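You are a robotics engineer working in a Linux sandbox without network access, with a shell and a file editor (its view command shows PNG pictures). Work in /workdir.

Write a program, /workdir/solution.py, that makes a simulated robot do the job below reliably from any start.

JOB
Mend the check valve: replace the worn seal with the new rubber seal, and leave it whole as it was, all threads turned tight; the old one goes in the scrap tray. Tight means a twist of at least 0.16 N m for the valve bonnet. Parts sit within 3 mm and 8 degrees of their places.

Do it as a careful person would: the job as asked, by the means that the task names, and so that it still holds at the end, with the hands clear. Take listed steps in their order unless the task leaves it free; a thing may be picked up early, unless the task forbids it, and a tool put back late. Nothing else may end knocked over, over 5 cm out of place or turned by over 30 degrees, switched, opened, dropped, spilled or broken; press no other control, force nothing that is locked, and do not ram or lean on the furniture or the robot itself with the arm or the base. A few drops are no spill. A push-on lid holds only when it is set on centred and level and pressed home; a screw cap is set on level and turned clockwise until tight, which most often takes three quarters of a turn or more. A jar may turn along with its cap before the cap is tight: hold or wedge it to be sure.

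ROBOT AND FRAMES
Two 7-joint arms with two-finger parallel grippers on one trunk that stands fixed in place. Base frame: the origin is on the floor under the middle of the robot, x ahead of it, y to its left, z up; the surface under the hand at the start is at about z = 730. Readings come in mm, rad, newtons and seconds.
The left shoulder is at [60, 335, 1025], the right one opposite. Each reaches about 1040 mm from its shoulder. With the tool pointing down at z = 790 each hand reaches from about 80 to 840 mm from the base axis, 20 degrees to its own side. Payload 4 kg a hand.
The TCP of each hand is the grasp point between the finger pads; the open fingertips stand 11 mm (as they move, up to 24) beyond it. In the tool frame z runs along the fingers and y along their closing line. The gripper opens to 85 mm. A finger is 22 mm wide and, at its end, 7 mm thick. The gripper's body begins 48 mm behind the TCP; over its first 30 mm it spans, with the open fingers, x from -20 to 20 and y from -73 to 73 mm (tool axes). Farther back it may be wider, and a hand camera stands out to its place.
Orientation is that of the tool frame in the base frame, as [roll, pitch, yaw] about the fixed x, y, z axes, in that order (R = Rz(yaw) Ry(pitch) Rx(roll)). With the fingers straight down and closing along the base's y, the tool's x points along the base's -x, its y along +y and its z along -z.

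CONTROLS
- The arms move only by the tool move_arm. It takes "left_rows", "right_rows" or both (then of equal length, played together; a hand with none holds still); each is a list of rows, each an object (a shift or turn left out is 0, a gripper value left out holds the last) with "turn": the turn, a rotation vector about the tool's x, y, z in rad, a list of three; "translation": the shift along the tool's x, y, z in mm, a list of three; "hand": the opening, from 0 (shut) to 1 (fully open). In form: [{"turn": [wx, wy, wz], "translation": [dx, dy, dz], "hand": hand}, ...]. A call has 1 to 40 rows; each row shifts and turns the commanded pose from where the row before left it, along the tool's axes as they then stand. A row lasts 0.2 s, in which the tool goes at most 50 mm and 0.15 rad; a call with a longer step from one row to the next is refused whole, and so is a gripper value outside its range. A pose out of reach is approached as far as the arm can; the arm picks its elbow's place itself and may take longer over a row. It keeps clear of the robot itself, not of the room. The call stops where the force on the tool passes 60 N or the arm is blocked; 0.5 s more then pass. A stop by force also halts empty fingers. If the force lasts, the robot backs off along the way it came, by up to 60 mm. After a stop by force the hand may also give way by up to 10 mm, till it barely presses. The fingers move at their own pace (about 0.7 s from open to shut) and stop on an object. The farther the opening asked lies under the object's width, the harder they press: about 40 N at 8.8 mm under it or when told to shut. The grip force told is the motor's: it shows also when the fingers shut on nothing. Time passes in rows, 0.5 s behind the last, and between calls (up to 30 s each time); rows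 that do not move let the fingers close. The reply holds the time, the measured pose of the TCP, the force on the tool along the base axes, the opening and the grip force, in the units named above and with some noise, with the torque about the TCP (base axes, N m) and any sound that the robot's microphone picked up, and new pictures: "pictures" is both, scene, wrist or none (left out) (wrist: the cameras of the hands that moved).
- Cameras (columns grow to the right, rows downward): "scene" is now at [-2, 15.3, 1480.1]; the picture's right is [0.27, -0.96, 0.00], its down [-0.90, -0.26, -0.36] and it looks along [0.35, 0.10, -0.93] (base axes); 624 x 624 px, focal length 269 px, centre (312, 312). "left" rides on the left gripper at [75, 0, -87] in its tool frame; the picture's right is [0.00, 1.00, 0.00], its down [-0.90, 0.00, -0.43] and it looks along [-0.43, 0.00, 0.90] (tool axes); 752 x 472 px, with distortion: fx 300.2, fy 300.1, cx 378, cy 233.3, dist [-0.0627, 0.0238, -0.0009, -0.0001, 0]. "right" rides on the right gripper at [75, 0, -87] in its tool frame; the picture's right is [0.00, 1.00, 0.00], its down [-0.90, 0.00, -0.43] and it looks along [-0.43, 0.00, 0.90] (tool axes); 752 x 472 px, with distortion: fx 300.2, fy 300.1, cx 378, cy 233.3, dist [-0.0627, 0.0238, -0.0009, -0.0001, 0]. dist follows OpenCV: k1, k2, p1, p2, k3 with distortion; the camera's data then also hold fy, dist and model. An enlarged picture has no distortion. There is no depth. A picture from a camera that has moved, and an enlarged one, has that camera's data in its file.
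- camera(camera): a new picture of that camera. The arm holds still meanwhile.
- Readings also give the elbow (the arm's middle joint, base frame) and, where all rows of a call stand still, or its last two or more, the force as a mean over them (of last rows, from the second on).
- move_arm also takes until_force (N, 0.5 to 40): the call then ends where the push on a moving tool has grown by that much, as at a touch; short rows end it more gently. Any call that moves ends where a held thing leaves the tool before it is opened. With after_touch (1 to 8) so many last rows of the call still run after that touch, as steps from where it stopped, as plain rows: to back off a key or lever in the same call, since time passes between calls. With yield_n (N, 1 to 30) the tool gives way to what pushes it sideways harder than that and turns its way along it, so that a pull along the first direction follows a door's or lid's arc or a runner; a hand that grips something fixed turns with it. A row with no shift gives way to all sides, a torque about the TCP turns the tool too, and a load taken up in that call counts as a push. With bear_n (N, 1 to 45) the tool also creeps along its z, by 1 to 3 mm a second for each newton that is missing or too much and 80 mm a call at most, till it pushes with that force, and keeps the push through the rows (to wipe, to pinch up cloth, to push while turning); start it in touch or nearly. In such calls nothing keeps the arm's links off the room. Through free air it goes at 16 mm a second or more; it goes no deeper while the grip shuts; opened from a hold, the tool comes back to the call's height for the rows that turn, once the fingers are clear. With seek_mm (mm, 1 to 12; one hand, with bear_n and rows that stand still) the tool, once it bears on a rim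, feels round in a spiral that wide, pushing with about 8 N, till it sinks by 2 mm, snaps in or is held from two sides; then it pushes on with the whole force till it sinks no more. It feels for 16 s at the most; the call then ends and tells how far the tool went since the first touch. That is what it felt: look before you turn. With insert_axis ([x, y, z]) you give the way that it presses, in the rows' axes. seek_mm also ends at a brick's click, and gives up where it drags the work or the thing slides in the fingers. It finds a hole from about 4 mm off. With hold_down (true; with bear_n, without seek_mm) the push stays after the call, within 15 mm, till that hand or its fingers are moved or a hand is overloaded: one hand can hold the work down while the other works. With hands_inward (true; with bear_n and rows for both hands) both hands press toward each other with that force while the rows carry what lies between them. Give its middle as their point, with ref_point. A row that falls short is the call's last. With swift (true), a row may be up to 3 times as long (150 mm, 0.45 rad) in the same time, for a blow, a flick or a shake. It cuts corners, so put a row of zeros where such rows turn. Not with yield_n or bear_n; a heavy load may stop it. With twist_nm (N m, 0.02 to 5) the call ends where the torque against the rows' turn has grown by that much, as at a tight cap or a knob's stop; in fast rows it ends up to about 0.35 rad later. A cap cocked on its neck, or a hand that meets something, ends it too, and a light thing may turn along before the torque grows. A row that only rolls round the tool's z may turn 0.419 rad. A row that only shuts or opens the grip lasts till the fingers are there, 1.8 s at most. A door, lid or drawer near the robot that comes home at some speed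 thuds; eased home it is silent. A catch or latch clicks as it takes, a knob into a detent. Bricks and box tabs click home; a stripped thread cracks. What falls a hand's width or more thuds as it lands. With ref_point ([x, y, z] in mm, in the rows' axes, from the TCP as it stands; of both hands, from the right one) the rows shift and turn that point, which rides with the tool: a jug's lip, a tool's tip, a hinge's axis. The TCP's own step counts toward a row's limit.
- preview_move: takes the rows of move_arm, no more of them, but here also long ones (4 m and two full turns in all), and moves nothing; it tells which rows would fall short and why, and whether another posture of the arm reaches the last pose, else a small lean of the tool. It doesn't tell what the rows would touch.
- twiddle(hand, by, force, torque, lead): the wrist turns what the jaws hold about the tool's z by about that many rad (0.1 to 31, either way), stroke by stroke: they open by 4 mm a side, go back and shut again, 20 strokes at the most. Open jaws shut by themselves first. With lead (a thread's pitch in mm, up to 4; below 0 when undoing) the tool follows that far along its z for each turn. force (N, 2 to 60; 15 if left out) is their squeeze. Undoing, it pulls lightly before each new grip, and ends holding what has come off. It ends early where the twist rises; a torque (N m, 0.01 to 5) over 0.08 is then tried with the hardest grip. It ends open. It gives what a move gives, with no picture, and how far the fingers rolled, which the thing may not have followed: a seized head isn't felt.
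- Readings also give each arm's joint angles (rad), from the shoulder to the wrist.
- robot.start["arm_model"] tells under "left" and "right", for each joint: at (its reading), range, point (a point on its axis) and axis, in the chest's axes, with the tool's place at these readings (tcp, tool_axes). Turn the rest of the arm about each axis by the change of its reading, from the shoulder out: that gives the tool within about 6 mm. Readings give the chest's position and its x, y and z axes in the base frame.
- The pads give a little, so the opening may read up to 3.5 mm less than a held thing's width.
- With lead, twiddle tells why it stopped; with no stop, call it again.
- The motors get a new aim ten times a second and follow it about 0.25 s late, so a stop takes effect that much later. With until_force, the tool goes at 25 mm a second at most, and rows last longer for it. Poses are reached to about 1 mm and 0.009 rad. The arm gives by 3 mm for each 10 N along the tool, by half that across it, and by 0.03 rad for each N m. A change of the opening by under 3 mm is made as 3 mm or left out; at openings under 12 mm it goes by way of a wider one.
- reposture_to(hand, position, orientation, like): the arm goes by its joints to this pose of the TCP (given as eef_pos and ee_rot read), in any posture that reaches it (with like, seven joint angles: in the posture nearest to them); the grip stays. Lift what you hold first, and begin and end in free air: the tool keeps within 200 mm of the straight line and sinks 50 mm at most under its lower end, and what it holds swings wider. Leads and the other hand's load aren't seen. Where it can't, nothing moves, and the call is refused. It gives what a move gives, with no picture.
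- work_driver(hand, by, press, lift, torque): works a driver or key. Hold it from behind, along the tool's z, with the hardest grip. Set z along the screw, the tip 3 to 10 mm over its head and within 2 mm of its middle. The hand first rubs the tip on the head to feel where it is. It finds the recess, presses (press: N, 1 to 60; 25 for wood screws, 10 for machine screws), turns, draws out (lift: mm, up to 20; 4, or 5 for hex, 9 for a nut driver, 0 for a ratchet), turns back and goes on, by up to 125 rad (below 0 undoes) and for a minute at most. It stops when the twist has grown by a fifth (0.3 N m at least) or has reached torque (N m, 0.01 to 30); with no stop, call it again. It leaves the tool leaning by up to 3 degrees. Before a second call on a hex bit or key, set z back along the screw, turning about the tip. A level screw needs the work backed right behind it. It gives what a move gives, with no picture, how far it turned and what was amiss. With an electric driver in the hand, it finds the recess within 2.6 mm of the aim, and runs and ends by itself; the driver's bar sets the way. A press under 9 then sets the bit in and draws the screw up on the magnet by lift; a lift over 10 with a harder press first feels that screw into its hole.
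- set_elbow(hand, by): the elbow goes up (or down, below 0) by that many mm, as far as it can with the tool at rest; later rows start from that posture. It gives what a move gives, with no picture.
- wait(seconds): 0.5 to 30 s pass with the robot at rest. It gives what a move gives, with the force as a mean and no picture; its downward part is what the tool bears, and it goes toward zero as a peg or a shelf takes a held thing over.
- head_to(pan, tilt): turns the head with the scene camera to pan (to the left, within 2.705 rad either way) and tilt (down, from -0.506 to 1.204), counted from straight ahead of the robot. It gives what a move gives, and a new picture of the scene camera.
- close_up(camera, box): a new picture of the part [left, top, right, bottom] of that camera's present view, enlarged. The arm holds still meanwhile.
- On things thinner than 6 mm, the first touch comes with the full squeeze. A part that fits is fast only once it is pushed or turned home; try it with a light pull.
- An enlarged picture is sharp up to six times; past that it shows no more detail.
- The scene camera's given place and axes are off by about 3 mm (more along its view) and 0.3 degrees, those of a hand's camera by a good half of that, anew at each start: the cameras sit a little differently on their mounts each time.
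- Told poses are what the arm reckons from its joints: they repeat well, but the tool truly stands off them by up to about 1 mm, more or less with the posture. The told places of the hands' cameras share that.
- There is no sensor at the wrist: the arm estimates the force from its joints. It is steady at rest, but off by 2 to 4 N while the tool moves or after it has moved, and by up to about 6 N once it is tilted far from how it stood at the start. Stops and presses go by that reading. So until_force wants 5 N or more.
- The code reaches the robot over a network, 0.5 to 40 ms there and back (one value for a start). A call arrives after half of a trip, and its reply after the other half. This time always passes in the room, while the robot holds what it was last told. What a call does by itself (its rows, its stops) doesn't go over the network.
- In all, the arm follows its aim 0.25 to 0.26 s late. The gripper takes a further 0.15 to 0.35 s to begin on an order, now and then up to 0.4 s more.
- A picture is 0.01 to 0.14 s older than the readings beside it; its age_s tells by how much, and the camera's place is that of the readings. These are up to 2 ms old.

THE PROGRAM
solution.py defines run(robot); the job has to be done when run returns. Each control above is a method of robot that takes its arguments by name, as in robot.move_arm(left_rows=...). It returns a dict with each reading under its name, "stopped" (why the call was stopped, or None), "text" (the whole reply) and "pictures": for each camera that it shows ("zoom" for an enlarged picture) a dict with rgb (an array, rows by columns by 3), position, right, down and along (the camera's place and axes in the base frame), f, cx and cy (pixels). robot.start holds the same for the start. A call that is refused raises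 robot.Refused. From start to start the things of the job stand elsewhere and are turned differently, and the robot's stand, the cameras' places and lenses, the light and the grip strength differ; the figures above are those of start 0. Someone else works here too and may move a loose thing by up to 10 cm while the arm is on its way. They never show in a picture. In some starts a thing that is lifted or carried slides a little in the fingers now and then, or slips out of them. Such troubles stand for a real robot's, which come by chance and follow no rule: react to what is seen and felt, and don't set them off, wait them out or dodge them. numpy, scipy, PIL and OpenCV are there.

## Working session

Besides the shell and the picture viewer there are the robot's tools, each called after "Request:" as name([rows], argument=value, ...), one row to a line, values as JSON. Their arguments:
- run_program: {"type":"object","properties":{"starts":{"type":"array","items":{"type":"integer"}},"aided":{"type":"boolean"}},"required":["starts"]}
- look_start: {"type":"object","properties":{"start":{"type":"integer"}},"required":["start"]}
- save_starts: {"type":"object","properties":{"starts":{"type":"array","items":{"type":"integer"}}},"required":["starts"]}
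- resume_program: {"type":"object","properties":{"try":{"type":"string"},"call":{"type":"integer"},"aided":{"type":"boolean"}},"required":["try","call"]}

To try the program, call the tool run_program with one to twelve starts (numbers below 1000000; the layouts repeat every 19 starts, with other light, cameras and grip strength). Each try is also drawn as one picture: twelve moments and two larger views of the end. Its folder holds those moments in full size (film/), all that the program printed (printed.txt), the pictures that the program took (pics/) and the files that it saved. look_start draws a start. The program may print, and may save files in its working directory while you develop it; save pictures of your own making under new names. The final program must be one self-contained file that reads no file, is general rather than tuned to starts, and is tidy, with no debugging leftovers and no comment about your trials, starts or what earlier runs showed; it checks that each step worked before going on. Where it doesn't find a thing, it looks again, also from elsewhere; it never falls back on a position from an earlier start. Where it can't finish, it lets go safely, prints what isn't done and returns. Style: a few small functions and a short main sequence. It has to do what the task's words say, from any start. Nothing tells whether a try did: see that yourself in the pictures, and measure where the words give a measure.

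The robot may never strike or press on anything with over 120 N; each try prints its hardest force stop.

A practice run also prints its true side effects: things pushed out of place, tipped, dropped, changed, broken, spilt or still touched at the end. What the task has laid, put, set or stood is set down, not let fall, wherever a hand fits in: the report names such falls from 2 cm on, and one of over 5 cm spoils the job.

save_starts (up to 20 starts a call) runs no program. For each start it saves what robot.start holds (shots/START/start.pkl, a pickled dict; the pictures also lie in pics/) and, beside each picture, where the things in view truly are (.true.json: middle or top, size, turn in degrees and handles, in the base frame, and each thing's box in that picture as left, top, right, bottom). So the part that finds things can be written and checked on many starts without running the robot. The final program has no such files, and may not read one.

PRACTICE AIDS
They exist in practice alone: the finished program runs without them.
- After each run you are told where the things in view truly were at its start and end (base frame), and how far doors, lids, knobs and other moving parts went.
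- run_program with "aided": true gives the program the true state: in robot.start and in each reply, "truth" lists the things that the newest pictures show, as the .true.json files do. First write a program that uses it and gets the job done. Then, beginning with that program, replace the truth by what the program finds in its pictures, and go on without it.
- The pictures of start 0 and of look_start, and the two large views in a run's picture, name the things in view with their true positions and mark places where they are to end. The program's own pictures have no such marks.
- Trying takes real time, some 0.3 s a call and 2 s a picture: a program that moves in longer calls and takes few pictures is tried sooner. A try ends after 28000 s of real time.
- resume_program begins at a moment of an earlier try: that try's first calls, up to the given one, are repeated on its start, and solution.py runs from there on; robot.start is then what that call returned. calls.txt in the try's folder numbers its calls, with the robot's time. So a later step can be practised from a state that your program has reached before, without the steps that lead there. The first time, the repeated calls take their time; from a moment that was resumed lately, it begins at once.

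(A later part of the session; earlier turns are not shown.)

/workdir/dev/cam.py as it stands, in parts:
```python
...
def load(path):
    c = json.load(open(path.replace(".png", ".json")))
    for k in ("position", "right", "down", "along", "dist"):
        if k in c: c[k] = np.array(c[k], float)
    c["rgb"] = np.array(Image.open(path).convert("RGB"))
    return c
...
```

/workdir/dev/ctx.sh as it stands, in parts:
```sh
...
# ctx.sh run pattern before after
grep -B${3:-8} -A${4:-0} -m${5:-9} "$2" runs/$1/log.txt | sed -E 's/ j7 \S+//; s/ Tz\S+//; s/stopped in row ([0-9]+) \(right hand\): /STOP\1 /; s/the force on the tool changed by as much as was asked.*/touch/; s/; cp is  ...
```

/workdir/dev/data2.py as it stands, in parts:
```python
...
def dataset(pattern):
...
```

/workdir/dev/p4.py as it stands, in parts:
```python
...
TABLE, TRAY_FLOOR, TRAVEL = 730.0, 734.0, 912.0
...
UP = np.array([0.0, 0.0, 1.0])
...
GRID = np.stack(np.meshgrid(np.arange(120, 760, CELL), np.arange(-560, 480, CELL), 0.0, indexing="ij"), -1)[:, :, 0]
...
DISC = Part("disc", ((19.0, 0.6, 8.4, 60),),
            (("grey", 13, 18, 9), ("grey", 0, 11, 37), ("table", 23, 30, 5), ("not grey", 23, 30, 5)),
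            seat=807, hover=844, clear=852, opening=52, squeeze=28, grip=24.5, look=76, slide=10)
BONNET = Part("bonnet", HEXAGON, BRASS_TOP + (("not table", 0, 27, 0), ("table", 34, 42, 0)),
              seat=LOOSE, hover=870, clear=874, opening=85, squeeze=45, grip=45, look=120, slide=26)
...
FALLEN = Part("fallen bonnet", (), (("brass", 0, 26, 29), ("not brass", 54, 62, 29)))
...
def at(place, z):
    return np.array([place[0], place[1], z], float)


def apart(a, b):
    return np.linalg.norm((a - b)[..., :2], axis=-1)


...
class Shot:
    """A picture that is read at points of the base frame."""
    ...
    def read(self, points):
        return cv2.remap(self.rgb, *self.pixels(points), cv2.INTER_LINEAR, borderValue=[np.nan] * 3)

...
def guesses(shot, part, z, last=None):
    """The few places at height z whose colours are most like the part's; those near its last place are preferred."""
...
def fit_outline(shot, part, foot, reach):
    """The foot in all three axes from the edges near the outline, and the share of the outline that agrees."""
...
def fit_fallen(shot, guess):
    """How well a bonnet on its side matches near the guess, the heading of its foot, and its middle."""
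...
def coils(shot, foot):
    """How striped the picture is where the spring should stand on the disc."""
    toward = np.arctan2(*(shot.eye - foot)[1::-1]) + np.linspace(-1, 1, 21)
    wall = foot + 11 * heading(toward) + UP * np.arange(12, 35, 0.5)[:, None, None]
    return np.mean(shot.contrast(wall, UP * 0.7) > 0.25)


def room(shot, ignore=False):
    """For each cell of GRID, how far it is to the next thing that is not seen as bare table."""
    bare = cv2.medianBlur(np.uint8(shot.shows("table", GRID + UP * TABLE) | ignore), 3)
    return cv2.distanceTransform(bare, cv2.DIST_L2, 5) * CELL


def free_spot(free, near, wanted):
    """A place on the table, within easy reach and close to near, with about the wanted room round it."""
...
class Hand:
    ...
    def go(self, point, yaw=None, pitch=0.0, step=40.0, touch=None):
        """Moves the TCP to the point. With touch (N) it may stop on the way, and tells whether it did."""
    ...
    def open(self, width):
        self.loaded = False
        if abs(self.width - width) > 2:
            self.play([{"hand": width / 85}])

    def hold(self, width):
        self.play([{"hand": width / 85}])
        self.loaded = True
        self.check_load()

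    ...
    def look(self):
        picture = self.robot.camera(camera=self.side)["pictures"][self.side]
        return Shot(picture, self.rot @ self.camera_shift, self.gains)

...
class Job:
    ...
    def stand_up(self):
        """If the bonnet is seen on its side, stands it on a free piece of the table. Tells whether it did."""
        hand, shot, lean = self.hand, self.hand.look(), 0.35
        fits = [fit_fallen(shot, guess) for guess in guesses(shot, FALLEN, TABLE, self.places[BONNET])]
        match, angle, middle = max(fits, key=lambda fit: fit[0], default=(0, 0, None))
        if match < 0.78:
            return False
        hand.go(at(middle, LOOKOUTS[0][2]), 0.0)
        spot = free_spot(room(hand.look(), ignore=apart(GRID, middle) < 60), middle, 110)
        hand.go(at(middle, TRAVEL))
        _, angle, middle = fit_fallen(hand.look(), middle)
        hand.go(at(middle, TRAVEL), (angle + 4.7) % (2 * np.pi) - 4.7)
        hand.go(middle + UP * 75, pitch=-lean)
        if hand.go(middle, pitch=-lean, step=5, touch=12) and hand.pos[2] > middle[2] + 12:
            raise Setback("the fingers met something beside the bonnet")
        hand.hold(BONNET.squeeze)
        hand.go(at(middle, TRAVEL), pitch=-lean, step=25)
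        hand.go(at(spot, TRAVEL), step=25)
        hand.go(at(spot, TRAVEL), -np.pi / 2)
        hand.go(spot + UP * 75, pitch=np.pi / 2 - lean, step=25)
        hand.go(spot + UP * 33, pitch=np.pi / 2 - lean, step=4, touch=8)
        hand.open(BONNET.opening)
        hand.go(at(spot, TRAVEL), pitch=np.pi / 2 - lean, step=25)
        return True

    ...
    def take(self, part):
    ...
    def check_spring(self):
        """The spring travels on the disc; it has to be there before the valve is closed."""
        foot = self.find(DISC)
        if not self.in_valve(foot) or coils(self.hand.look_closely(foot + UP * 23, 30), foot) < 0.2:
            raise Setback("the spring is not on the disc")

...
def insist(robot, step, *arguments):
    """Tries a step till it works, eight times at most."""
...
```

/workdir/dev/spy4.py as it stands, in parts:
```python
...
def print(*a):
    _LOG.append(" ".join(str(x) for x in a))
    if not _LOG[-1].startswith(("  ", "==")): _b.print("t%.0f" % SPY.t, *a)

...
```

View /workdir/runs/028_start100/film.png

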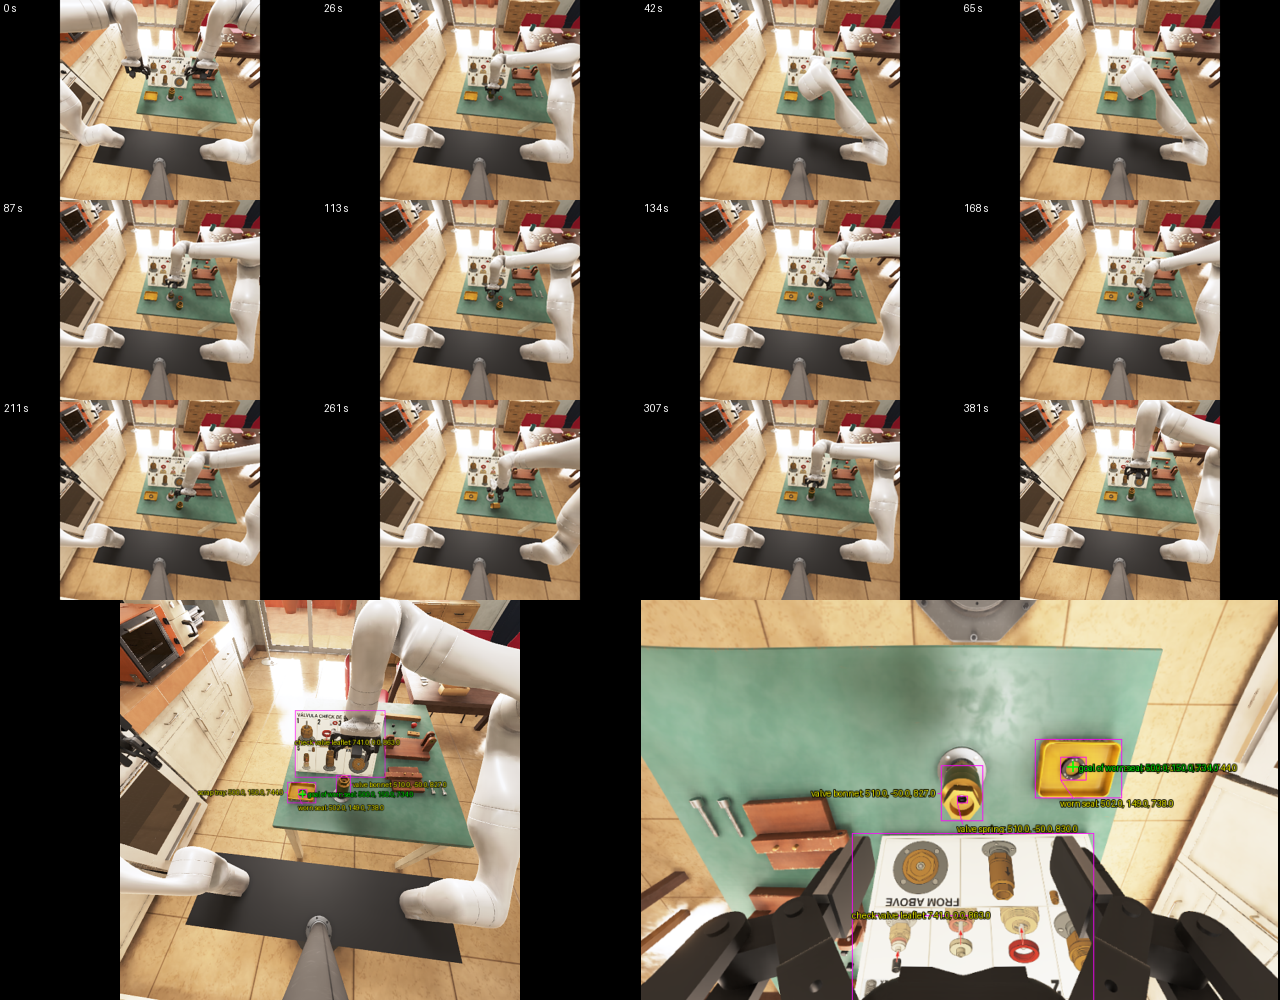

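```bash
cd /workdir && sed -E 's/ j7 \S+//; s/ Tz\S+//; s/stopped in row ([0-9]+) \(right hand\): /STOP\1 /; s/the force on the tool changed by as much as was asked.*/touch/; s/; cp is now the measured one//' runs/028_start100/log.txt | cut -c1-230 | head -150
```

```text
  [1] mv  t224.1 p[429.8, -50.6, 1080.7] yaw-0.00 F[-1.3, 2.4, 1.0] w45.2/0.0 
        ~ rubber seal [511.0, -49.0, 802.0] yaw -45.0 tilt 0 [798.0, 807.0] 
        ~ valve spring [510.0, -50.0, 830.0] yaw -62.0 tilt 0 [816.0, 844.0] 
        ~ valve bonnet [397.0, -70.0, 759.0] yaw 9.0 tilt 90 [721.0, 798.0] 
        ~ scrap tray [500.0, 150.0, 744.0] yaw -90.0 tilt 0 [730.0, 758.0] 
        ~ check valve leaflet [741.0, 0.0, 863.0] yaw -89.0 tilt 0 [730.0, 995.0] 
  [2] camera  
        ~ valve disc [510.0, -50.0, 816.0] yaw -69.0 tilt 0 [807.0, 825.0] 
        ~ worn seal [502.0, 149.0, 738.0] yaw -90.0 tilt 0 [734.0, 743.0] 
== check_spring
  [3] mv  t225.8 p[510.7, -49.3, 912.4] yaw0.00 F[-0.6, 2.3, 2.1] w45.2/0.1 
  [4] close_up  
      > fit disc guess [510.4 -50.0 807.0] -> [510.0 -50.0 807.4] q0.82 col0.99
  [5] close_up  
      > coils 0.64
== move bonnet screw_on
  [6] mv  t227.3 p[510.7, -49.8, 912.3] yaw-0.00 F[-0.6, 1.8, 1.3] w85.3/0.1 
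  [7] mv  t228.8 p[407.1, -131.9, 911.8] yaw-0.00 F[0.9, 1.7, 1.9] w85.3/0.0 
  [8] close_up  
      > fit bonnet guess [407.0 -132.0 730.0] -> [403.4 -132.7 728.7] q0.11 col0.04
  [9] camera  
  [10] close_up  
      > fit bonnet guess [384.2 -88.0 730.0] -> [379.6 -100.2 726.1] q0.27 col0.66
  [11] close_up  
      > fit bonnet guess [486.3 -65.7 730.0] -> [494.4 -60.8 728.9] q0.23 col0.50
  [12] close_up  
      > fit bonnet guess [477.6 113.6 730.0] -> [471.5 98.7 729.8] q0.20 col0.87
  [13] camera  
      > fallen [397. -78. 730.] 0.94 4.90 [396. -71. 759.]
      > fallen [506. -53. 730.] 0.55 4.90 [488. -55. 759.]
  [14] mv  t233.2 p[395.3, -70.8, 1079.8] yaw-0.00 F[0.8, 2.1, 1.8] w85.3/0.0 
  [15] camera  
  [16] mv  t234.8 p[395.5, -69.7, 911.5] yaw-0.00 F[0.5, 0.8, 0.8] w85.3/0.1 
  [17] camera  
      > fallen [396. -71. 759.] 0.95 4.90 [397. -71. 759.]
  [18] mv  t236.7 p[396.4, -69.8, 912.4] yaw-1.38 F[-0.3, 1.1, 1.1] w85.3/0.1 
  [19] mv  t237.4 p[396.5, -70.0, 912.1] yaw-1.38 F[-0.3, 1.2, 1.2] w85.3/0.1 
  [20] mv  t238.7 p[397.2, -70.3, 834.0] yaw-1.38 F[-0.2, 0.0, 1.5] w85.3/0.0 q[0.86 0.68 0.02 1.7  0.31 1.   0.72] rot[-3.14, 0.346, 1.763] 
  [21] mv {'until_force': 12} t242.4 p[396.9, -70.7, 759.1] yaw-1.38 F[-0.1, 0.8, 2.1] w85.3/0.1 q[0.87 0.82 0.03 1.74 0.34 0.83 0.65] rot[-3.14, 0.348, 1.763] 
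  [22] mv  t243.8 p[397.1, -70.6, 759.3] yaw-1.38 F[0.9, 1.1, 2.4] w58.0/32.9 q[0.87 0.82 0.03 1.74 0.34 0.83 0.65] rot[3.141, 0.346, 1.763] 
        ~ valve bonnet [397.0, -70.0, 759.0] yaw 11.0 tilt 90 [721.0, 798.0] rel [-0.1  0.6 -0.3]
  [23] mv  t245.2 p[397.1, -71.2, 852.6] yaw-1.38 F[-0.3, 0.4, -1.0] w45.2/0.1 q[0.86 0.65 0.02 1.69 0.3  1.04 0.74] rot[3.141, 0.346, 1.763] STOP5 the held thing left the tool
        ~ valve bonnet [409.0, -94.0, 759.0] yaw 10.0 tilt 90 [718.0, 801.0] 
  [24] mv  t246.4 p[397.2, -71.1, 852.5] yaw-1.38 F[-0.2, 0.5, -0.8] w45.2/0.1 q[0.86 0.65 0.02 1.68 0.3  1.05 0.74] rot[-3.14, 0.346, 1.763] 
  [25] mv  t247.5 p[397.0, -70.6, 912.1] yaw-1.38 F[0.6, 1.9, 1.4] w45.2/0.0 
Setback: the fingers are empty
  [26] mv  t248.8 p[397.0, -70.7, 912.1] yaw-1.38 F[0.4, 2.3, 1.6] w85.3/0.1 
  [27] mv  t250.5 p[397.8, -71.7, 912.3] yaw0.01 F[-0.1, 1.9, 1.3] w85.3/0.0 
  [28] mv  t251.2 p[397.5, -71.5, 912.2] yaw0.00 F[0.0, 1.8, 1.3] w85.3/0.2 
  [29] close_up  
      > fit bonnet guess [397.2 -71.1 730.0] -> [387.3 -78.8 734.0] q0.17 col0.98
  [30] camera  
  [31] close_up  
      > fit bonnet guess [392.1 -84.6 730.0] -> [389.3 -94.1 728.8] q0.21 col1.00
  [32] close_up  
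      > fit bonnet guess [483.9 -52.8 730.0] -> [500.4 -53.6 724.8] q0.34 col0.39
  [33] close_up  
      > fit bonnet guess [397.8 -119.2 730.0] -> [398.3 -112.2 728.6] q0.27 col0.81
  [34] close_up  
      > fit bonnet guess [296.0 -194.3 730.0] -> [297.3 -195.5 729.8] q0.14 col0.37
  [35] camera  
      > fallen [410. -99. 730.] 0.95 4.90 [408. -94. 759.]
      > fallen [507. -50. 730.] 0.58 1.55 [488. -60. 759.]
      > fallen [ 423. -131.  730.] 0.65 1.75 [ 410. -107.  759.]
      > fallen [405. -64. 730.] 0.69 4.90 [407. -89. 759.]
  [36] mv  t256.7 p[407.3, -93.9, 1080.0] yaw-0.00 F[0.8, 1.0, 0.0] w85.3/0.1 
  [37] camera  
  [38] mv  t258.3 p[407.5, -93.7, 911.3] yaw-0.00 F[0.6, 1.0, 1.5] w85.3/0.1 
  [39] camera  
      > fallen [408. -94. 759.] 0.95 4.90 [408. -94. 759.]
  [40] mv  t260.0 p[407.7, -93.3, 913.1] yaw-1.39 F[-0.4, 1.6, 0.5] w85.3/0.0 
  [41] mv  t260.7 p[407.8, -94.2, 912.2] yaw-1.38 F[-0.4, 0.6, 0.4] w85.3/0.0 
  [42] mv  t261.9 p[408.1, -95.2, 833.8] yaw-1.38 F[-0.1, 1.4, -0.1] w85.3/0.1 q[0.8  0.66 0.01 1.73 0.33 0.98 0.74] rot[-3.138, 0.347, 1.758] 
  [43] mv {'until_force': 12} t265.4 p[407.1, -95.0, 758.7] yaw-1.38 F[-0.6, 2.0, 0.9] w85.3/0.0 q[0.82 0.81 0.03 1.77 0.37 0.8  0.68] rot[-3.14, 0.347, 1.76] 
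  [44] mv  t266.6 p[407.6, -94.7, 759.0] yaw-1.38 F[0.2, 1.3, -0.3] w58.0/32.8 q[0.82 0.81 0.03 1.77 0.37 0.8  0.68] rot[-3.14, 0.347, 1.76] 
        ~ valve bonnet [407.0, -94.0, 759.0] yaw 11.0 tilt 90 [718.0, 801.0] rel [-0.6  0.7  0. ]
  [45] mv  t268.5 p[406.9, -94.8, 911.5] yaw-1.38 F[-0.4, 2.6, -3.0] w58.0/32.7 q[0.8  0.54 0.01 1.65 0.3  1.17 0.81] rot[-3.138, 0.347, 1.76] 
        ~ valve bonnet [407.0, -94.0, 912.0] yaw 10.0 tilt 90 [870.0, 953.0] rel [0.1 0.8 0.5]
  [46] mv  t269.9 p[419.5, -174.0, 912.4] yaw-1.38 F[-0.1, 1.1, -2.8] w58.0/32.8 
        ~ valve bonnet [419.0, -173.0, 913.0] yaw 27.0 tilt 70 [860.0, 965.0] rel [-0.5  1.   0.6]
  [47] mv  t270.8 p[419.6, -175.2, 912.2] yaw-1.57 F[-0.3, 0.4, -2.6] w58.0/32.7 
        ~ valve bonnet [420.0, -175.0, 913.0] yaw 16.0 tilt 70 [860.0, 965.0] rel [0.4 0.2 0.8]
  [48] mv  t273.2 p[420.2, -175.2, 805.3] yaw-1.57 F[3.3, 0.5, -0.2] w57.7/32.9 q[-0.95  1.36 -0.85  2.   -0.42  0.6   2.4 ] rot[3.134, -1.22, 1.573] 
        ~ valve bonnet [420.0, -173.0, 806.0] yaw 36.0 tilt 1 [765.0, 847.0] rel [-0.2  2.2  0.7]
  [49] mv {'until_force': 8} t276.1 p[420.0, -174.7, 770.2] yaw-1.57 F[1.9, 2.1, -1.0] w57.7/32.6 q[-0.93  1.44 -0.81  1.96 -0.4   0.59  2.44] rot[-3.14, -1.222, 1.567] STOP11 touch
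        ~ valve bonnet [420.0, -173.0, 771.0] yaw 36.0 tilt 1 [730.0, 812.0] rel [0.  1.7 0.8]
  [50] mv  t277.2 p[420.0, -174.6, 770.2] yaw-1.57 F[2.1, 2.1, 2.2] w84.8/0.0 q[-0.93  1.44 -0.81  1.96 -0.4   0.59  2.44] rot[-3.14, -1.222, 1.567] 
        ~ valve bonnet [420.0, -173.0, 770.0] yaw 36.0 tilt 0 [730.0, 811.0] rel [ 0.   1.6 -0.2]
  [51] mv  t278.9 p[419.7, -174.5, 911.9] yaw-1.57 F[1.9, 2.5, 2.6] w84.8/0.2 q[-0.99  1.1  -0.98  2.06 -0.52  0.71  2.26] rot[3.141, -1.218, 1.567] 
  [52] mv  t281.4 p[420.0, -174.4, 912.4] yaw-1.58 F[0.5, 1.9, 0.4] w84.8/0.1 
Setback: the bonnet had fallen over
  [53] mv  t283.2 p[420.2, -173.9, 911.3] yaw-0.00 F[-1.1, 0.6, 1.1] w84.8/0.0 
  [54] mv  t283.9 p[420.0, -173.7, 911.3] yaw-0.00 F[-1.0, 0.8, 1.3] w84.8/0.1 
  [55] close_up  
      > fit bonnet guess [419.7 -174.5 730.0] -> [419.9 -172.9 729.6] q0.97 col1.00
  [56] mv  t284.9 p[419.5, -172.7, 911.5] yaw-0.00 F[-0.8, 1.0, 0.8] w84.8/0.1 
  [57] camera  
  [58] mv  t286.1 p[418.8, -172.8, 912.2] yaw-0.40 F[-0.3, 1.7, 1.7] w84.8/0.1 
  [59] mv  t287.1 p[419.5, -172.5, 849.4] yaw-0.40 F[-0.2, 2.5, 0.8] w84.8/0.1 
  [60] close_up  
      > fit bonnet guess [419.9 -172.9 729.6] -> [420.1 -172.9 729.9] q0.98 col1.00
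  [61] mv  t287.9 p[419.5, -172.8, 849.6] yaw-0.40 F[-0.1, 2.5, 0.5] w84.8/0.0 
  [62] mv {'until_force': 12} t291.5 p[420.0, -172.8, 774.4] yaw-0.40 F[-0.2, 0.9, 1.9] w84.8/0.0 
  [63] mv  t292.9 p[419.9, -172.9, 774.4] yaw-0.40 F[-1.3, -0.4, 2.0] w57.7/32.9 
  [64] mv  t294.6 p[419.4, -172.6, 919.2] yaw-0.39 F[0.3, 1.1, -3.8] w57.7/32.9 
        ~ valve bonnet [419.0, -173.0, 915.0] yaw 36.0 tilt 0 [874.0, 956.0] rel [-0.4 -0.4 -4.2]
  [65] mv  t296.7 p[510.2, -49.7, 917.7] yaw-0.00 F[0.3, 1.4, -2.6] w57.7/32.9 
        ~ valve bonnet [510.0, -50.0, 909.0] yaw 56.0 tilt 0 [869.0, 950.0] rel [-0.2 -0.3 -8.7]
  [66] mv {'until_force': 10} t297.4 p[510.5, -49.9, 914.5] yaw-0.00 F[0.8, 1.1, -2.6] w57.7/32.4 
        ~ valve bonnet [511.0, -50.0, 906.0] yaw 56.0 tilt 0 [866.0, 947.0] rel [ 0.5 -0.1 -8.5]
  [67] close_up  
      > fit bonnet guess [510.5 -49.9 869.5] -> [505.6 -50.5 868.7] q0.28 col0.53
  [68] close_up  
      > fit bonnet guess [510.5 -49.9 859.5] -> [513.2 -49.4 863.2] q0.38 col0.63
  [69] close_up  
      > fit bonnet guess [510.5 -49.9 849.5] -> [507.7 -50.1 850.0] q0.28 col0.95
  [70] mv  t298.6 p[510.5, -49.9, 914.6] yaw-0.00 F[0.6, 1.1, -2.6] w57.7/33.2 
  [71] mv {'until_force': 10} t303.2 p[510.0, -49.7, 846.7] yaw-0.00 F[0.9, 0.1, -1.7] w57.7/32.9 STOP20 touch
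        ~ valve bonnet [510.0, -50.0, 833.0] yaw 56.0 tilt 0 [793.0, 874.0] rel [  0.   -0.3 -13.7]
  [72] mv  t304.3 p[511.0, -49.5, 846.5] yaw-0.00 F[1.2, 0.8, 0.2] w85.3/0.0 
  [73] mv  t305.3 p[511.3, -50.4, 912.8] yaw-0.00 F[-0.5, 1.3, 0.2] w85.3/0.0 
  [74] close_up  
      > fit bonnet guess [510.4 -50.0 793.0] -> [509.9 -49.4 793.0] q0.96 col1.00
  [75] mv  t306.1 p[510.9, -49.9, 912.4] yaw-0.00 F[-0.1, 2.0, 0.0] w85.3/0.0 
  [76] mv  t307.4 p[511.0, -49.9, 912.4] yaw-0.00 F[1.2, 1.3, 0.9] w72.0/0.1 
  [77] mv  t308.4 p[510.5, -50.1, 836.3] yaw-0.00 F[1.0, 1.8, 0.7] w72.0/0.0 
  [78] mv  t309.7 p[510.5, -49.8, 836.6] yaw-0.00 F[1.2, 2.8, 1.5] w57.7/32.5 
  [79] mv {'twist_nm': 0.35, 'bear_n': 6} t316.6 p[509.9, -49.3, 835.0] yaw2.09 F[-0.5, 1.7, 4.7] w57.7/32.9 
        ~ valve bonnet [510.0, -50.0, 832.0] yaw 176.0 tilt 0 [791.0, 872.0] rel [ 0.1 -0.7 -3. ]
  [80] mv  t318.1 p[509.8, -49.3, 835.0] yaw2.09 F[0.0, 0.4, 0.5] w72.0/0.2 
  [81] mv  t322.3 p[510.6, -50.6, 832.4] yaw0.00 F[-0.7, 2.0, 1.3] w72.0/0.0 
  [82] mv  t323.0 p[511.1, -50.2, 833.8] yaw0.00 F[-1.1, 0.6, 0.8] w72.0/0.0 
  [83] mv  t324.4 p[511.1, -49.9, 834.2] yaw0.00 F[-0.8, 1.7, 2.2] w58.5/32.2 
  [84] mv {'twist_nm': 0.35} t328.1 p[510.0, -48.8, 832.8] yaw2.09 F[-3.6, 2.2, 0.6] w58.5/33.2 
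        ~ valve bonnet [510.0, -50.0, 830.0] yaw -64.0 tilt 0 [790.0, 871.0] rel [ 0.  -1.2 -2.8]
  [85] mv  t329.8 p[510.0, -48.7, 832.8] yaw2.09 F[-0.2, 0.5, -0.3] w72.0/0.1 
        ~ valve bonnet [510.0, -50.0, 830.0] yaw -65.0 tilt 0 [790.0, 871.0] rel [ 0.  -1.3 -2.8]
  [86] mv  t333.7 p[511.3, -50.8, 832.1] yaw0.00 F[0.2, 0.7, 0.0] w72.0/0.0 
  [87] mv  t334.5 p[510.8, -50.6, 833.3] yaw0.00 F[-0.4, 0.0, 0.3] w72.0/0.0 
  [88] mv  t335.6 p[510.9, -49.5, 833.9] yaw0.00 F[-0.8, 2.6, 1.0] w58.5/32.8 
        ~ valve bonnet [510.0, -50.0, 830.0] yaw -64.0 tilt 0 [790.0, 871.0] rel [-0.9 -0.5 -3.9]
  [89] mv {'twist_nm': 0.35} t339.4 p[509.9, -49.0, 832.3] yaw2.09 F[-1.5, 3.0, 0.2] w58.5/32.9 
        ~ valve bonnet [510.0, -50.0, 829.0] yaw 55.0 tilt 0 [788.0, 869.0] rel [ 0.1 -1.  -3.3]
  [90] mv  t340.9 p[509.9, -49.1, 832.3] yaw2.09 F[0.2, 0.3, 0.4] w72.0/0.0 
        ~ valve bonnet [510.0, -50.0, 829.0] yaw 56.0 tilt 0 [788.0, 869.0] rel [ 0.1 -0.9 -3.3]
  [91] mv  t344.7 p[510.8, -50.9, 832.3] yaw0.00 F[0.6, 0.6, 0.7] w72.0/0.1 
  [92] mv  t345.4 p[510.6, -50.0, 832.0] yaw0.00 F[0.1, 1.0, -0.3] w72.0/0.1 
  [93] mv  t346.8 p[510.6, -49.6, 832.2] yaw0.00 F[0.0, 3.6, 0.0] w57.7/32.6 
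  [94] mv {'twist_nm': 0.35} t350.5 p[510.0, -49.2, 830.7] yaw2.09 F[-1.1, 4.3, 1.1] w57.7/33.1 
        ~ valve bonnet [510.0, -50.0, 827.0] yaw 176.0 tilt 0 [787.0, 868.0] rel [ 0.  -0.8 -3.7]
```

```bash
cd /workdir && cat dev/data2.py dev/cam.py; ls runs/028_start100/pics | head -20; python3 - <<'E'
import pickle
s=pickle.load(open('shots/0/start.pkl','rb')) if __import__('os').path.exists('shots/0/start.pkl') else None
import glob
if s is None: s=pickle.load(open(glob.glob('shots/*/start.pkl')[0],'rb'))
m=s['arm_model']['right']
for k,v in m.items(): print(k, v)
E
```

```text
"""Pictures of the p2 runs, with the truth at the time and the fit that followed."""
import glob, re, json, os, numpy as np
def dataset(pattern):
    out = []
    for d in sorted(glob.glob(pattern)):
        if not os.path.exists(d + "/log.txt"): continue
        files = sorted(f for f in glob.glob(d + "/pics/*.png") if not os.path.basename(f).startswith("000"))
        T, k, pend, stage, pos, yaw = {}, 0, None, "", None, 0
        for line in list(open(d + "/log.txt")) + ["  [0] end"]:
            m = re.match(r"\s+~ (.+?) (\[.*?\]) yaw (\S+) tilt (\S+) (\[.*?\])", line)
            if m:
                T[m[1]] = dict(c=np.array(json.loads(m[2])), yaw=float(m[3]), tilt=float(m[4]), z=json.loads(m[5])); continue
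            m = re.match(r"\s+> fit (.+?) guess \[(.*?)\] -> \[(.*?)\] q(\S+) col(\S+)", line)
            if m and pend:
                pend.update(part=m[1], guess=np.array(m[2].split(), float), foot=np.array(m[3].split(), float), q=float(m[4]), col=float(m[5])); continue
            if line.startswith("=="):
                if pend: out.append(dict(pend, T=dict(T))); pend = None
                stage = line.strip("= \n"); continue
            m = re.match(r"\s+\[(\d+)\] (\w+)", line)
            if not m: continue
            if pend: out.append(dict(pend, T=dict(T))); pend = None
            p = re.search(r" p(\[.*?\]) yaw(\S+)", line)
            if p: pos, yaw = np.array(json.loads(p[1])), float(p[2])
            if m[2] in ("camera", "close_up") and k < len(files):
                pend = dict(file=files[k], kind=m[2], stage=stage, run=os.path.basename(d), tcp=pos, yaw=yaw, k=k, call=int(m[1])); k += 1
    return out
import json, numpy as np, cv2
from PIL import Image
def load(path):
    c = json.load(open(path.replace(".png", ".json")))
    for k in ("position", "right", "down", "along", "dist"):
        if k in c: c[k] = np.array(c[k], float)
    c["rgb"] = np.array(Image.open(path).convert("RGB"))
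    return c
def proj(c, P):
    d = np.asarray(P, float) - c["position"]
    z = d @ c["along"]; x = d @ c["right"] / z; y = d @ c["down"] / z
    if "dist" in c:
        k1, k2, p1, p2, k3 = c["dist"]; r2 = x*x + y*y; g = 1 + r2*(k1 + r2*(k2 + r2*k3))
        x, y = x*g + 2*p1*x*y + p2*(r2 + 2*x*x), y*g + p1*(r2 + 2*y*y) + 2*p2*x*y
    return np.stack([c["cx"] + c["f"]*x, c["cy"] + c.get("fy", c["f"])*y], -1)
def top(c, xy, z, half, res):
    g = np.arange(-half, half + 1e-6, res)
    Y, X = np.meshgrid(g + xy[1], g + xy[0])
    uv = proj(c, np.stack([X, Y, np.full_like(X, z)], -1)).astype(np.float32)
    return cv2.remap(c["rgb"], uv[..., 0], uv[..., 1], cv2.INTER_LINEAR)
def side(c, xy, z0, z1, half, res):
    Y, Z = np.meshgrid(np.arange(-half, half + 1e-6, res) + xy[1], np.arange(z1, z0, -res))
    uv = proj(c, np.stack([np.full_like(Y, xy[0]), Y, Z], -1)).astype(np.float32)
    return cv2.remap(c["rgb"], uv[..., 0], uv[..., 1], cv2.INTER_LINEAR)
def rings(im, half, res, radii):
    im = im.copy(); c = int(round(half/res))
    for r in radii: cv2.circle(im, (c*16, c*16), int(r/res*16), (255, 0, 255) if r % 10 == 0 else (0, 255, 255), 1, cv2.LINE_AA, 4)
    return im
205_right.json
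205_right.png
207_zoom.json
207_zoom.png
208_zoom.json
208_zoom.png
211_zoom.json
211_zoom.png
212_right.json
212_right.png
213_zoom.json
213_zoom.png
214_zoom.json
214_zoom.png
215_zoom.json
215_zoom.png
216_right.json
216_right.png
218_right.json
218_right.png
at [0.58311, 0.28187, -0.19042, 1.52577, 0.05445, 1.33937, 2.36265]
range [[-3.05433, 3.05433], [-2.19911, 2.19911], [-3.05433, 3.05433], [0.03491, 2.53073], [-3.05433, 3.05433], [-2.04204, 2.04204], [-3.05433, 3.05433]]
point [[60.0, -330.0, -128.4], [63.0, -334.5, 0.0], [115.3, -307.6, 202.1], [159.8, -270.8, 404.5], [299.7, -123.7, 356.9], [373.0, -51.2, 332.6], [372.9, -51.1, 165.2]]
axis [[0.0, 0.0, 1.0], [-0.5507, 0.8347, 0.0], [-0.2322, -0.1532, -0.9605], [-0.6925, 0.7195, 0.0527], [-0.6928, -0.6836, 0.2297], [-0.7024, 0.7118, -0.0003], [0.0, 0.0005, 1.0]]
slides [False, False, False, False, False, False, False]
tcp [372.9, -51.2, 23.1]
tool_axes [[-1.0, 0.0001, 0.0], [0.0001, 1.0, -0.0005], [0.0, -0.0005, -1.0]]
```

```bash
cd /workdir && python3 - <<'E'
import re,glob,numpy as np
A=[]
for f in glob.glob('runs/02[678]*/log.txt'):
    for l in open(f):
        m=re.search(r'p\[(.*?)\] yaw(\S+) .* j7 (\S+)',l)
        if m:
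            p=[float(x) for x in m[1].split(',')]; A.append(p+[float(m[2]),float(m[3])])
A=np.array(A)
s=(abs(A[:,3])<0.05)&(A[:,2]<950)
for x0 in range(250,650,100):
    print(x0,[ (y0, np.round(np.percentile(A[s&(abs(A[:,0]-x0-50)<50)&(abs(A[:,1]-y0)<50),4],[0,50,100]),1).tolist()) for y0 in range(-300,301,100) if (s&(abs(A[:,0]-x0-50)<50)&(abs(A[:,1]-y0)<50)).sum()>3])
s=(abs(A[:,3]-2.09)<0.05)
print(np.percentile(A[s,4],[0,10,50,90,100]))
s=(A[:,3]>0.5)&(A[:,3]<1.2)
print(A[s][:, 3:].round(1).tolist()[::8])
E
cd dev && cat > ev4.py <<'E'
import sys; sys.path.insert(0,'/workdir/dev')
from p4 import *
from data2 import dataset
from cam import load
D=dataset('/workdir/runs/02[67]*')
res=[]
for d in D:
    if d.get('part')=='disc' and d['q']>0.5 and abs(d['foot'][2]-807)<3 and abs(d['tcp'][2]-912)<3:
        c=load(d['file']); s=Shot(c,np.zeros(3),np.ones(3))
        best=fit_outline(s,DISC,d['foot'],4)[0]
        res.append((coils(s,best),d['run'],d['file'][-12:],d['yaw']))
res.sort(); print(len(res)); print(res[:8]); print(np.percentile([r[0] for r in res],[0,10,50,90,100]))
E
python3 ev4.py
```

```text
250 [(-300, [1.6, 1.9, 2.1]), (-200, [1.4, 1.7, 1.8]), (-100, [1.1, 1.6, 1.8]), (0, [1.2, 1.5, 1.7]), (100, [1.2, 1.4, 1.6]), (200, [1.3, 1.4, 1.4])]
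350 [(-300, [1.9, 2.1, 2.2]), (-200, [1.5, 1.8, 2.1]), (-100, [1.5, 1.7, 2.3]), (0, [1.4, 1.7, 2.1]), (100, [1.4, 1.6, 2.0]), (200, [1.6, 1.7, 1.8])]
450 [(-300, [2.1, 2.2, 2.3]), (-200, [1.9, 2.1, 2.2]), (-100, [1.7, 1.9, 2.4]), (0, [1.7, 1.9, 2.3]), (100, [1.7, 1.9, 2.3]), (200, [1.8, 1.9, 2.0])]
550 []
[-1.78  -1.2   -1.03  -0.775 -0.53 ]
[[0.6, 2.4], [0.6, 2.3], [0.6, 1.9], [0.6, 2.1], [0.6, 2.0], [0.6, 2.0], [0.6, 2.1], [0.6, 2.1], [0.6, 2.1], [0.6, 2.2], [0.6, 2.1], [0.6, 2.1], [0.6, 2.1], [0.6, 2.0], [0.6, 1.9], [0.6, 2.1], [0.6, 2.0], [0.6, 1.7], [0.6, 1.9], [0.6, 1.8], [0.6, 1.7], [0.6, 1.9], [0.6, 1.8]]
0
[]Traceback (most recent call last):
  File "/workdir/dev/ev4.py", line 12, in <module>
    res.sort(); print(len(res)); print(res[:8]); print(np.percentile([r[0] for r in res],[0,10,50,90,100]))
                                                       ~~~~~~~~~~~~~^^^^^^^^^^^^^^^^^^^^^^^^^^^^^^^^^^^^^^
    return _quantile_unchecked(
        a, q, axis, out, overwrite_input, method, keepdims, weights)
    return _ureduce(a,
                    func=_quantile_ureduce_func,
    ...<5 lines>...
                    overwrite_input=overwrite_input,
                    method=method)
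    r = func(a, **kwargs)
    result = _quantile(arr,
                       quantiles=q,
    ...<2 lines>...
                       out=out,
                       weights=wgt)
    slices_having_nans = np.isnan(arr[-1, ...])
                                  ~~~^^^^^^^^^
IndexError: index -1 is out of bounds for axis 0 with size 0
```

View /workdir/runs/028_start100/pics/208_zoom.png

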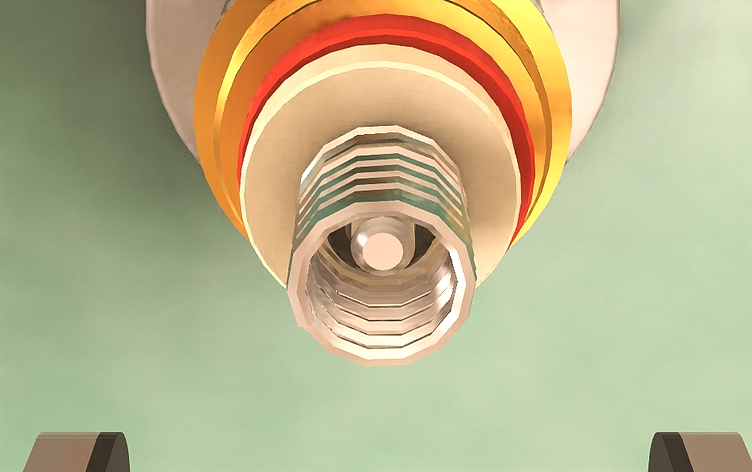

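```bash
cd /workdir && grep -h "> fit disc" runs/026_start105/log.txt | head -5; cd dev; python3 - <<'E'
from data2 import dataset
import collections, numpy as np
D=dataset('/workdir/runs/02[67]*')
print(len(D), collections.Counter(d.get('part') for d in D))
print(collections.Counter((round(d['foot'][2]/10)*10, round(d['tcp'][2]/5)*5) for d in D if d.get('part')=='disc' and d['q']>0.5))
E
```

```text
      > fit disc guess [460.4   0.9 807. ] -> [4.601e+02 7.000e-01 8.082e+02] q0.82 col0.99
      > fit disc guess [358.  68. 730.] -> [358.2  68.3 731.2] q0.83 col1.00
      > fit disc guess [358.2  68.3 731.2] -> [358.5  69.  730.8] q0.83 col1.00
      > fit disc guess [358.5  69.  730.8] -> [358.2  68.  731.1] q0.87 col0.96
      > fit disc guess [4.607e+02 4.000e-01 8.433e+02] -> [4.609e+02 7.000e-01 8.443e+02] q0.68 col0.96
1476 Counter({'disc': 515, None: 413, 'bonnet': 353, 'valve': 96, 'new seal': 63, 'worn seal': 36})
Counter({(730, 800): 81, (730, 880): 76, (840, 870): 71, (810, 885): 71, (730, 910): 67, (810, 910): 49, (810, 905): 32, (730, 905): 15, (810, 880): 9, (730, 875): 6, (840, 865): 5, (850, 870): 4, (730, 795): 1})
```

```bash
cd /workdir/dev && cat > ev4.py <<'E'
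import sys; sys.path.insert(0,'/workdir/dev')
from p4 import *
from data2 import dataset
from cam import load
D=dataset('/workdir/runs/02[0-7]*')
res=[]; neg=[]
for d in D:
    if d.get('part')=='disc' and d['q']>0.5 and abs(d['foot'][2]-807)<3 and abs(d['tcp'][2]-910)<6:
        c=load(d['file']); s=Shot(c,np.zeros(3),np.ones(3))
        best=fit_outline(s,DISC,d['foot'],2)[0]
        res.append((round(coils(s,best),2),d['run'],d['file'][-12:],d['yaw']))
    if d.get('part')=='worn seal' and d['q']>0.5 and abs(d['foot'][2]-798)<3 and abs(d['tcp'][2]-910)<6:
        c=load(d['file']); s=Shot(c,np.zeros(3),np.ones(3))
        neg.append(round(coils(s,d['foot']+[0,0,9]),2))
res.sort(); print(len(res)); print(res[:8]); print(np.percentile([r[0] for r in res],[0,10,50,90,100])); print(sorted(neg))
E
python3 ev4.py
```

```text
95
[(np.float64(0.28), '027_start105', '213_zoom.png', 0.0), (np.float64(0.3), '027_start105', '175_zoom.png', 0.0), (np.float64(0.35), '027_start224', '147_zoom.png', 0.0), (np.float64(0.37), '027_start224', '186_zoom.png', 0.0), (np.float64(0.39), '027_start224', '066_zoom.png', 0.0), (np.float64(0.45), '027_start220', '261_zoom.png', 0.0), (np.float64(0.45), '027_start224', '107_zoom.png', -0.01), (np.float64(0.46), '027_start105', '289_zoom.png', -0.0)]
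[0.28 0.48 0.58 0.65 0.69]
[np.float64(0.24), np.float64(0.24), np.float64(0.27), np.float64(0.27), np.float64(0.28), np.float64(0.28), np.float64(0.29), np.float64(0.29), np.float64(0.29), np.float64(0.3), np.float64(0.3), np.float64(0.3), np.float64(0.3), np.float64(0.3), np.float64(0.31), np.float64(0.31), np.float64(0.31), np.float64(0.31), np.float64(0.31), np.float64(0.31), np.float64(0.31), np.float64(0.31), np.float64(0.33), np.float64(0.33), np.float64(0.33)]
```

```bash
cd /workdir && python3 - <<'E'
s=open('dev/p4.py').read()
s=s.replace("(angle + 4.7) % (2 * np.pi) - 4.7","(angle + 5.3) % (2 * np.pi) - 5.3")
open('dev/p4.py','w').write(s)
E
cat > dev/t_stand2.py <<'E'


def run(robot):
    job = Job(robot); hand = job.hand
    rng = np.random.default_rng(int(abs(sum(robot.start["right_eef_pos"])) * 10))
    insist(robot, job.get_ready); insist(robot, job.survey); insist(robot, job.move, BONNET, job.park)
    insist(robot, job.check_spring)
    try:
        hand.open(40)
        hand.go(at(job.axis, 807 + 37), 0.0, step=10, touch=10)
        hand.hold(16)
        hand.go(at(job.axis, TRAVEL), step=10)
        hand.go(at(job.axis + [-60, 0, 0], TRAVEL))
        spot = free_spot(room(hand.look()), job.axis + [0, 120, 0], 60)
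        hand.go(at(spot, TRAVEL)); hand.go(at(spot, 790)); hand.go(at(spot, 757), step=4, touch=8); hand.open(40); hand.go(at(spot, TRAVEL))
        hand.open(52)
        job.check_spring()
    except Setback as s:
        print("test:", s)
    for _ in range(3):
        try:
            job.take(BONNET)
            spot = at(hand.aim, TABLE)
            hand.go(at(spot, TRAVEL), step=25)
            spot = free_spot(room(hand.look(), ignore=apart(GRID, spot) < 70), spot, 100)
            hand.go(at(spot, TRAVEL), step=25)
            hand.go(at(spot, TRAVEL), -np.pi / 2)
            hand.go(spot + UP * 80, pitch=1.2, step=25)
            hand.go(spot + UP * 33, pitch=1.2, step=4, touch=8)
            hand.open(85)
            hand.go(at(spot, TRAVEL), pitch=1.2, step=25)
            hand.go(at(spot, TRAVEL), 0.0)
            job.places[BONNET] = spot
            break
        except Setback as s:
            print("test:", s)
            hand.open(85); hand.go(at(hand.aim, TRAVEL))
    try:
        shot = hand.look()
        match, angle, middle = max(fit_fallen(shot, g) for g in guesses(shot, FALLEN, TABLE, spot))
        yaw = (angle + np.pi) % np.pi - np.pi
        hand.go(at(middle, TRAVEL), yaw); hand.go(middle + UP * 60); hand.go(middle, step=5, touch=12); hand.hold(45)
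        hand.go(middle + UP * 15)
        hand.go(middle + UP * 15, rng.uniform(-5.2, 0.9))
        hand.go(middle - UP * 3, step=4, touch=8); hand.open(85); hand.go(at(middle, TRAVEL))
    except (Setback, ValueError) as s:
        print("test:", s)
    print("test: laid down")
    insist(robot, job.move, BONNET, job.fit)
    insist(robot, job.withdraw)
E
cat dev/p4.py dev/t_stand2.py dev/spy4.py > solution.py
```

```text
(no output)
```

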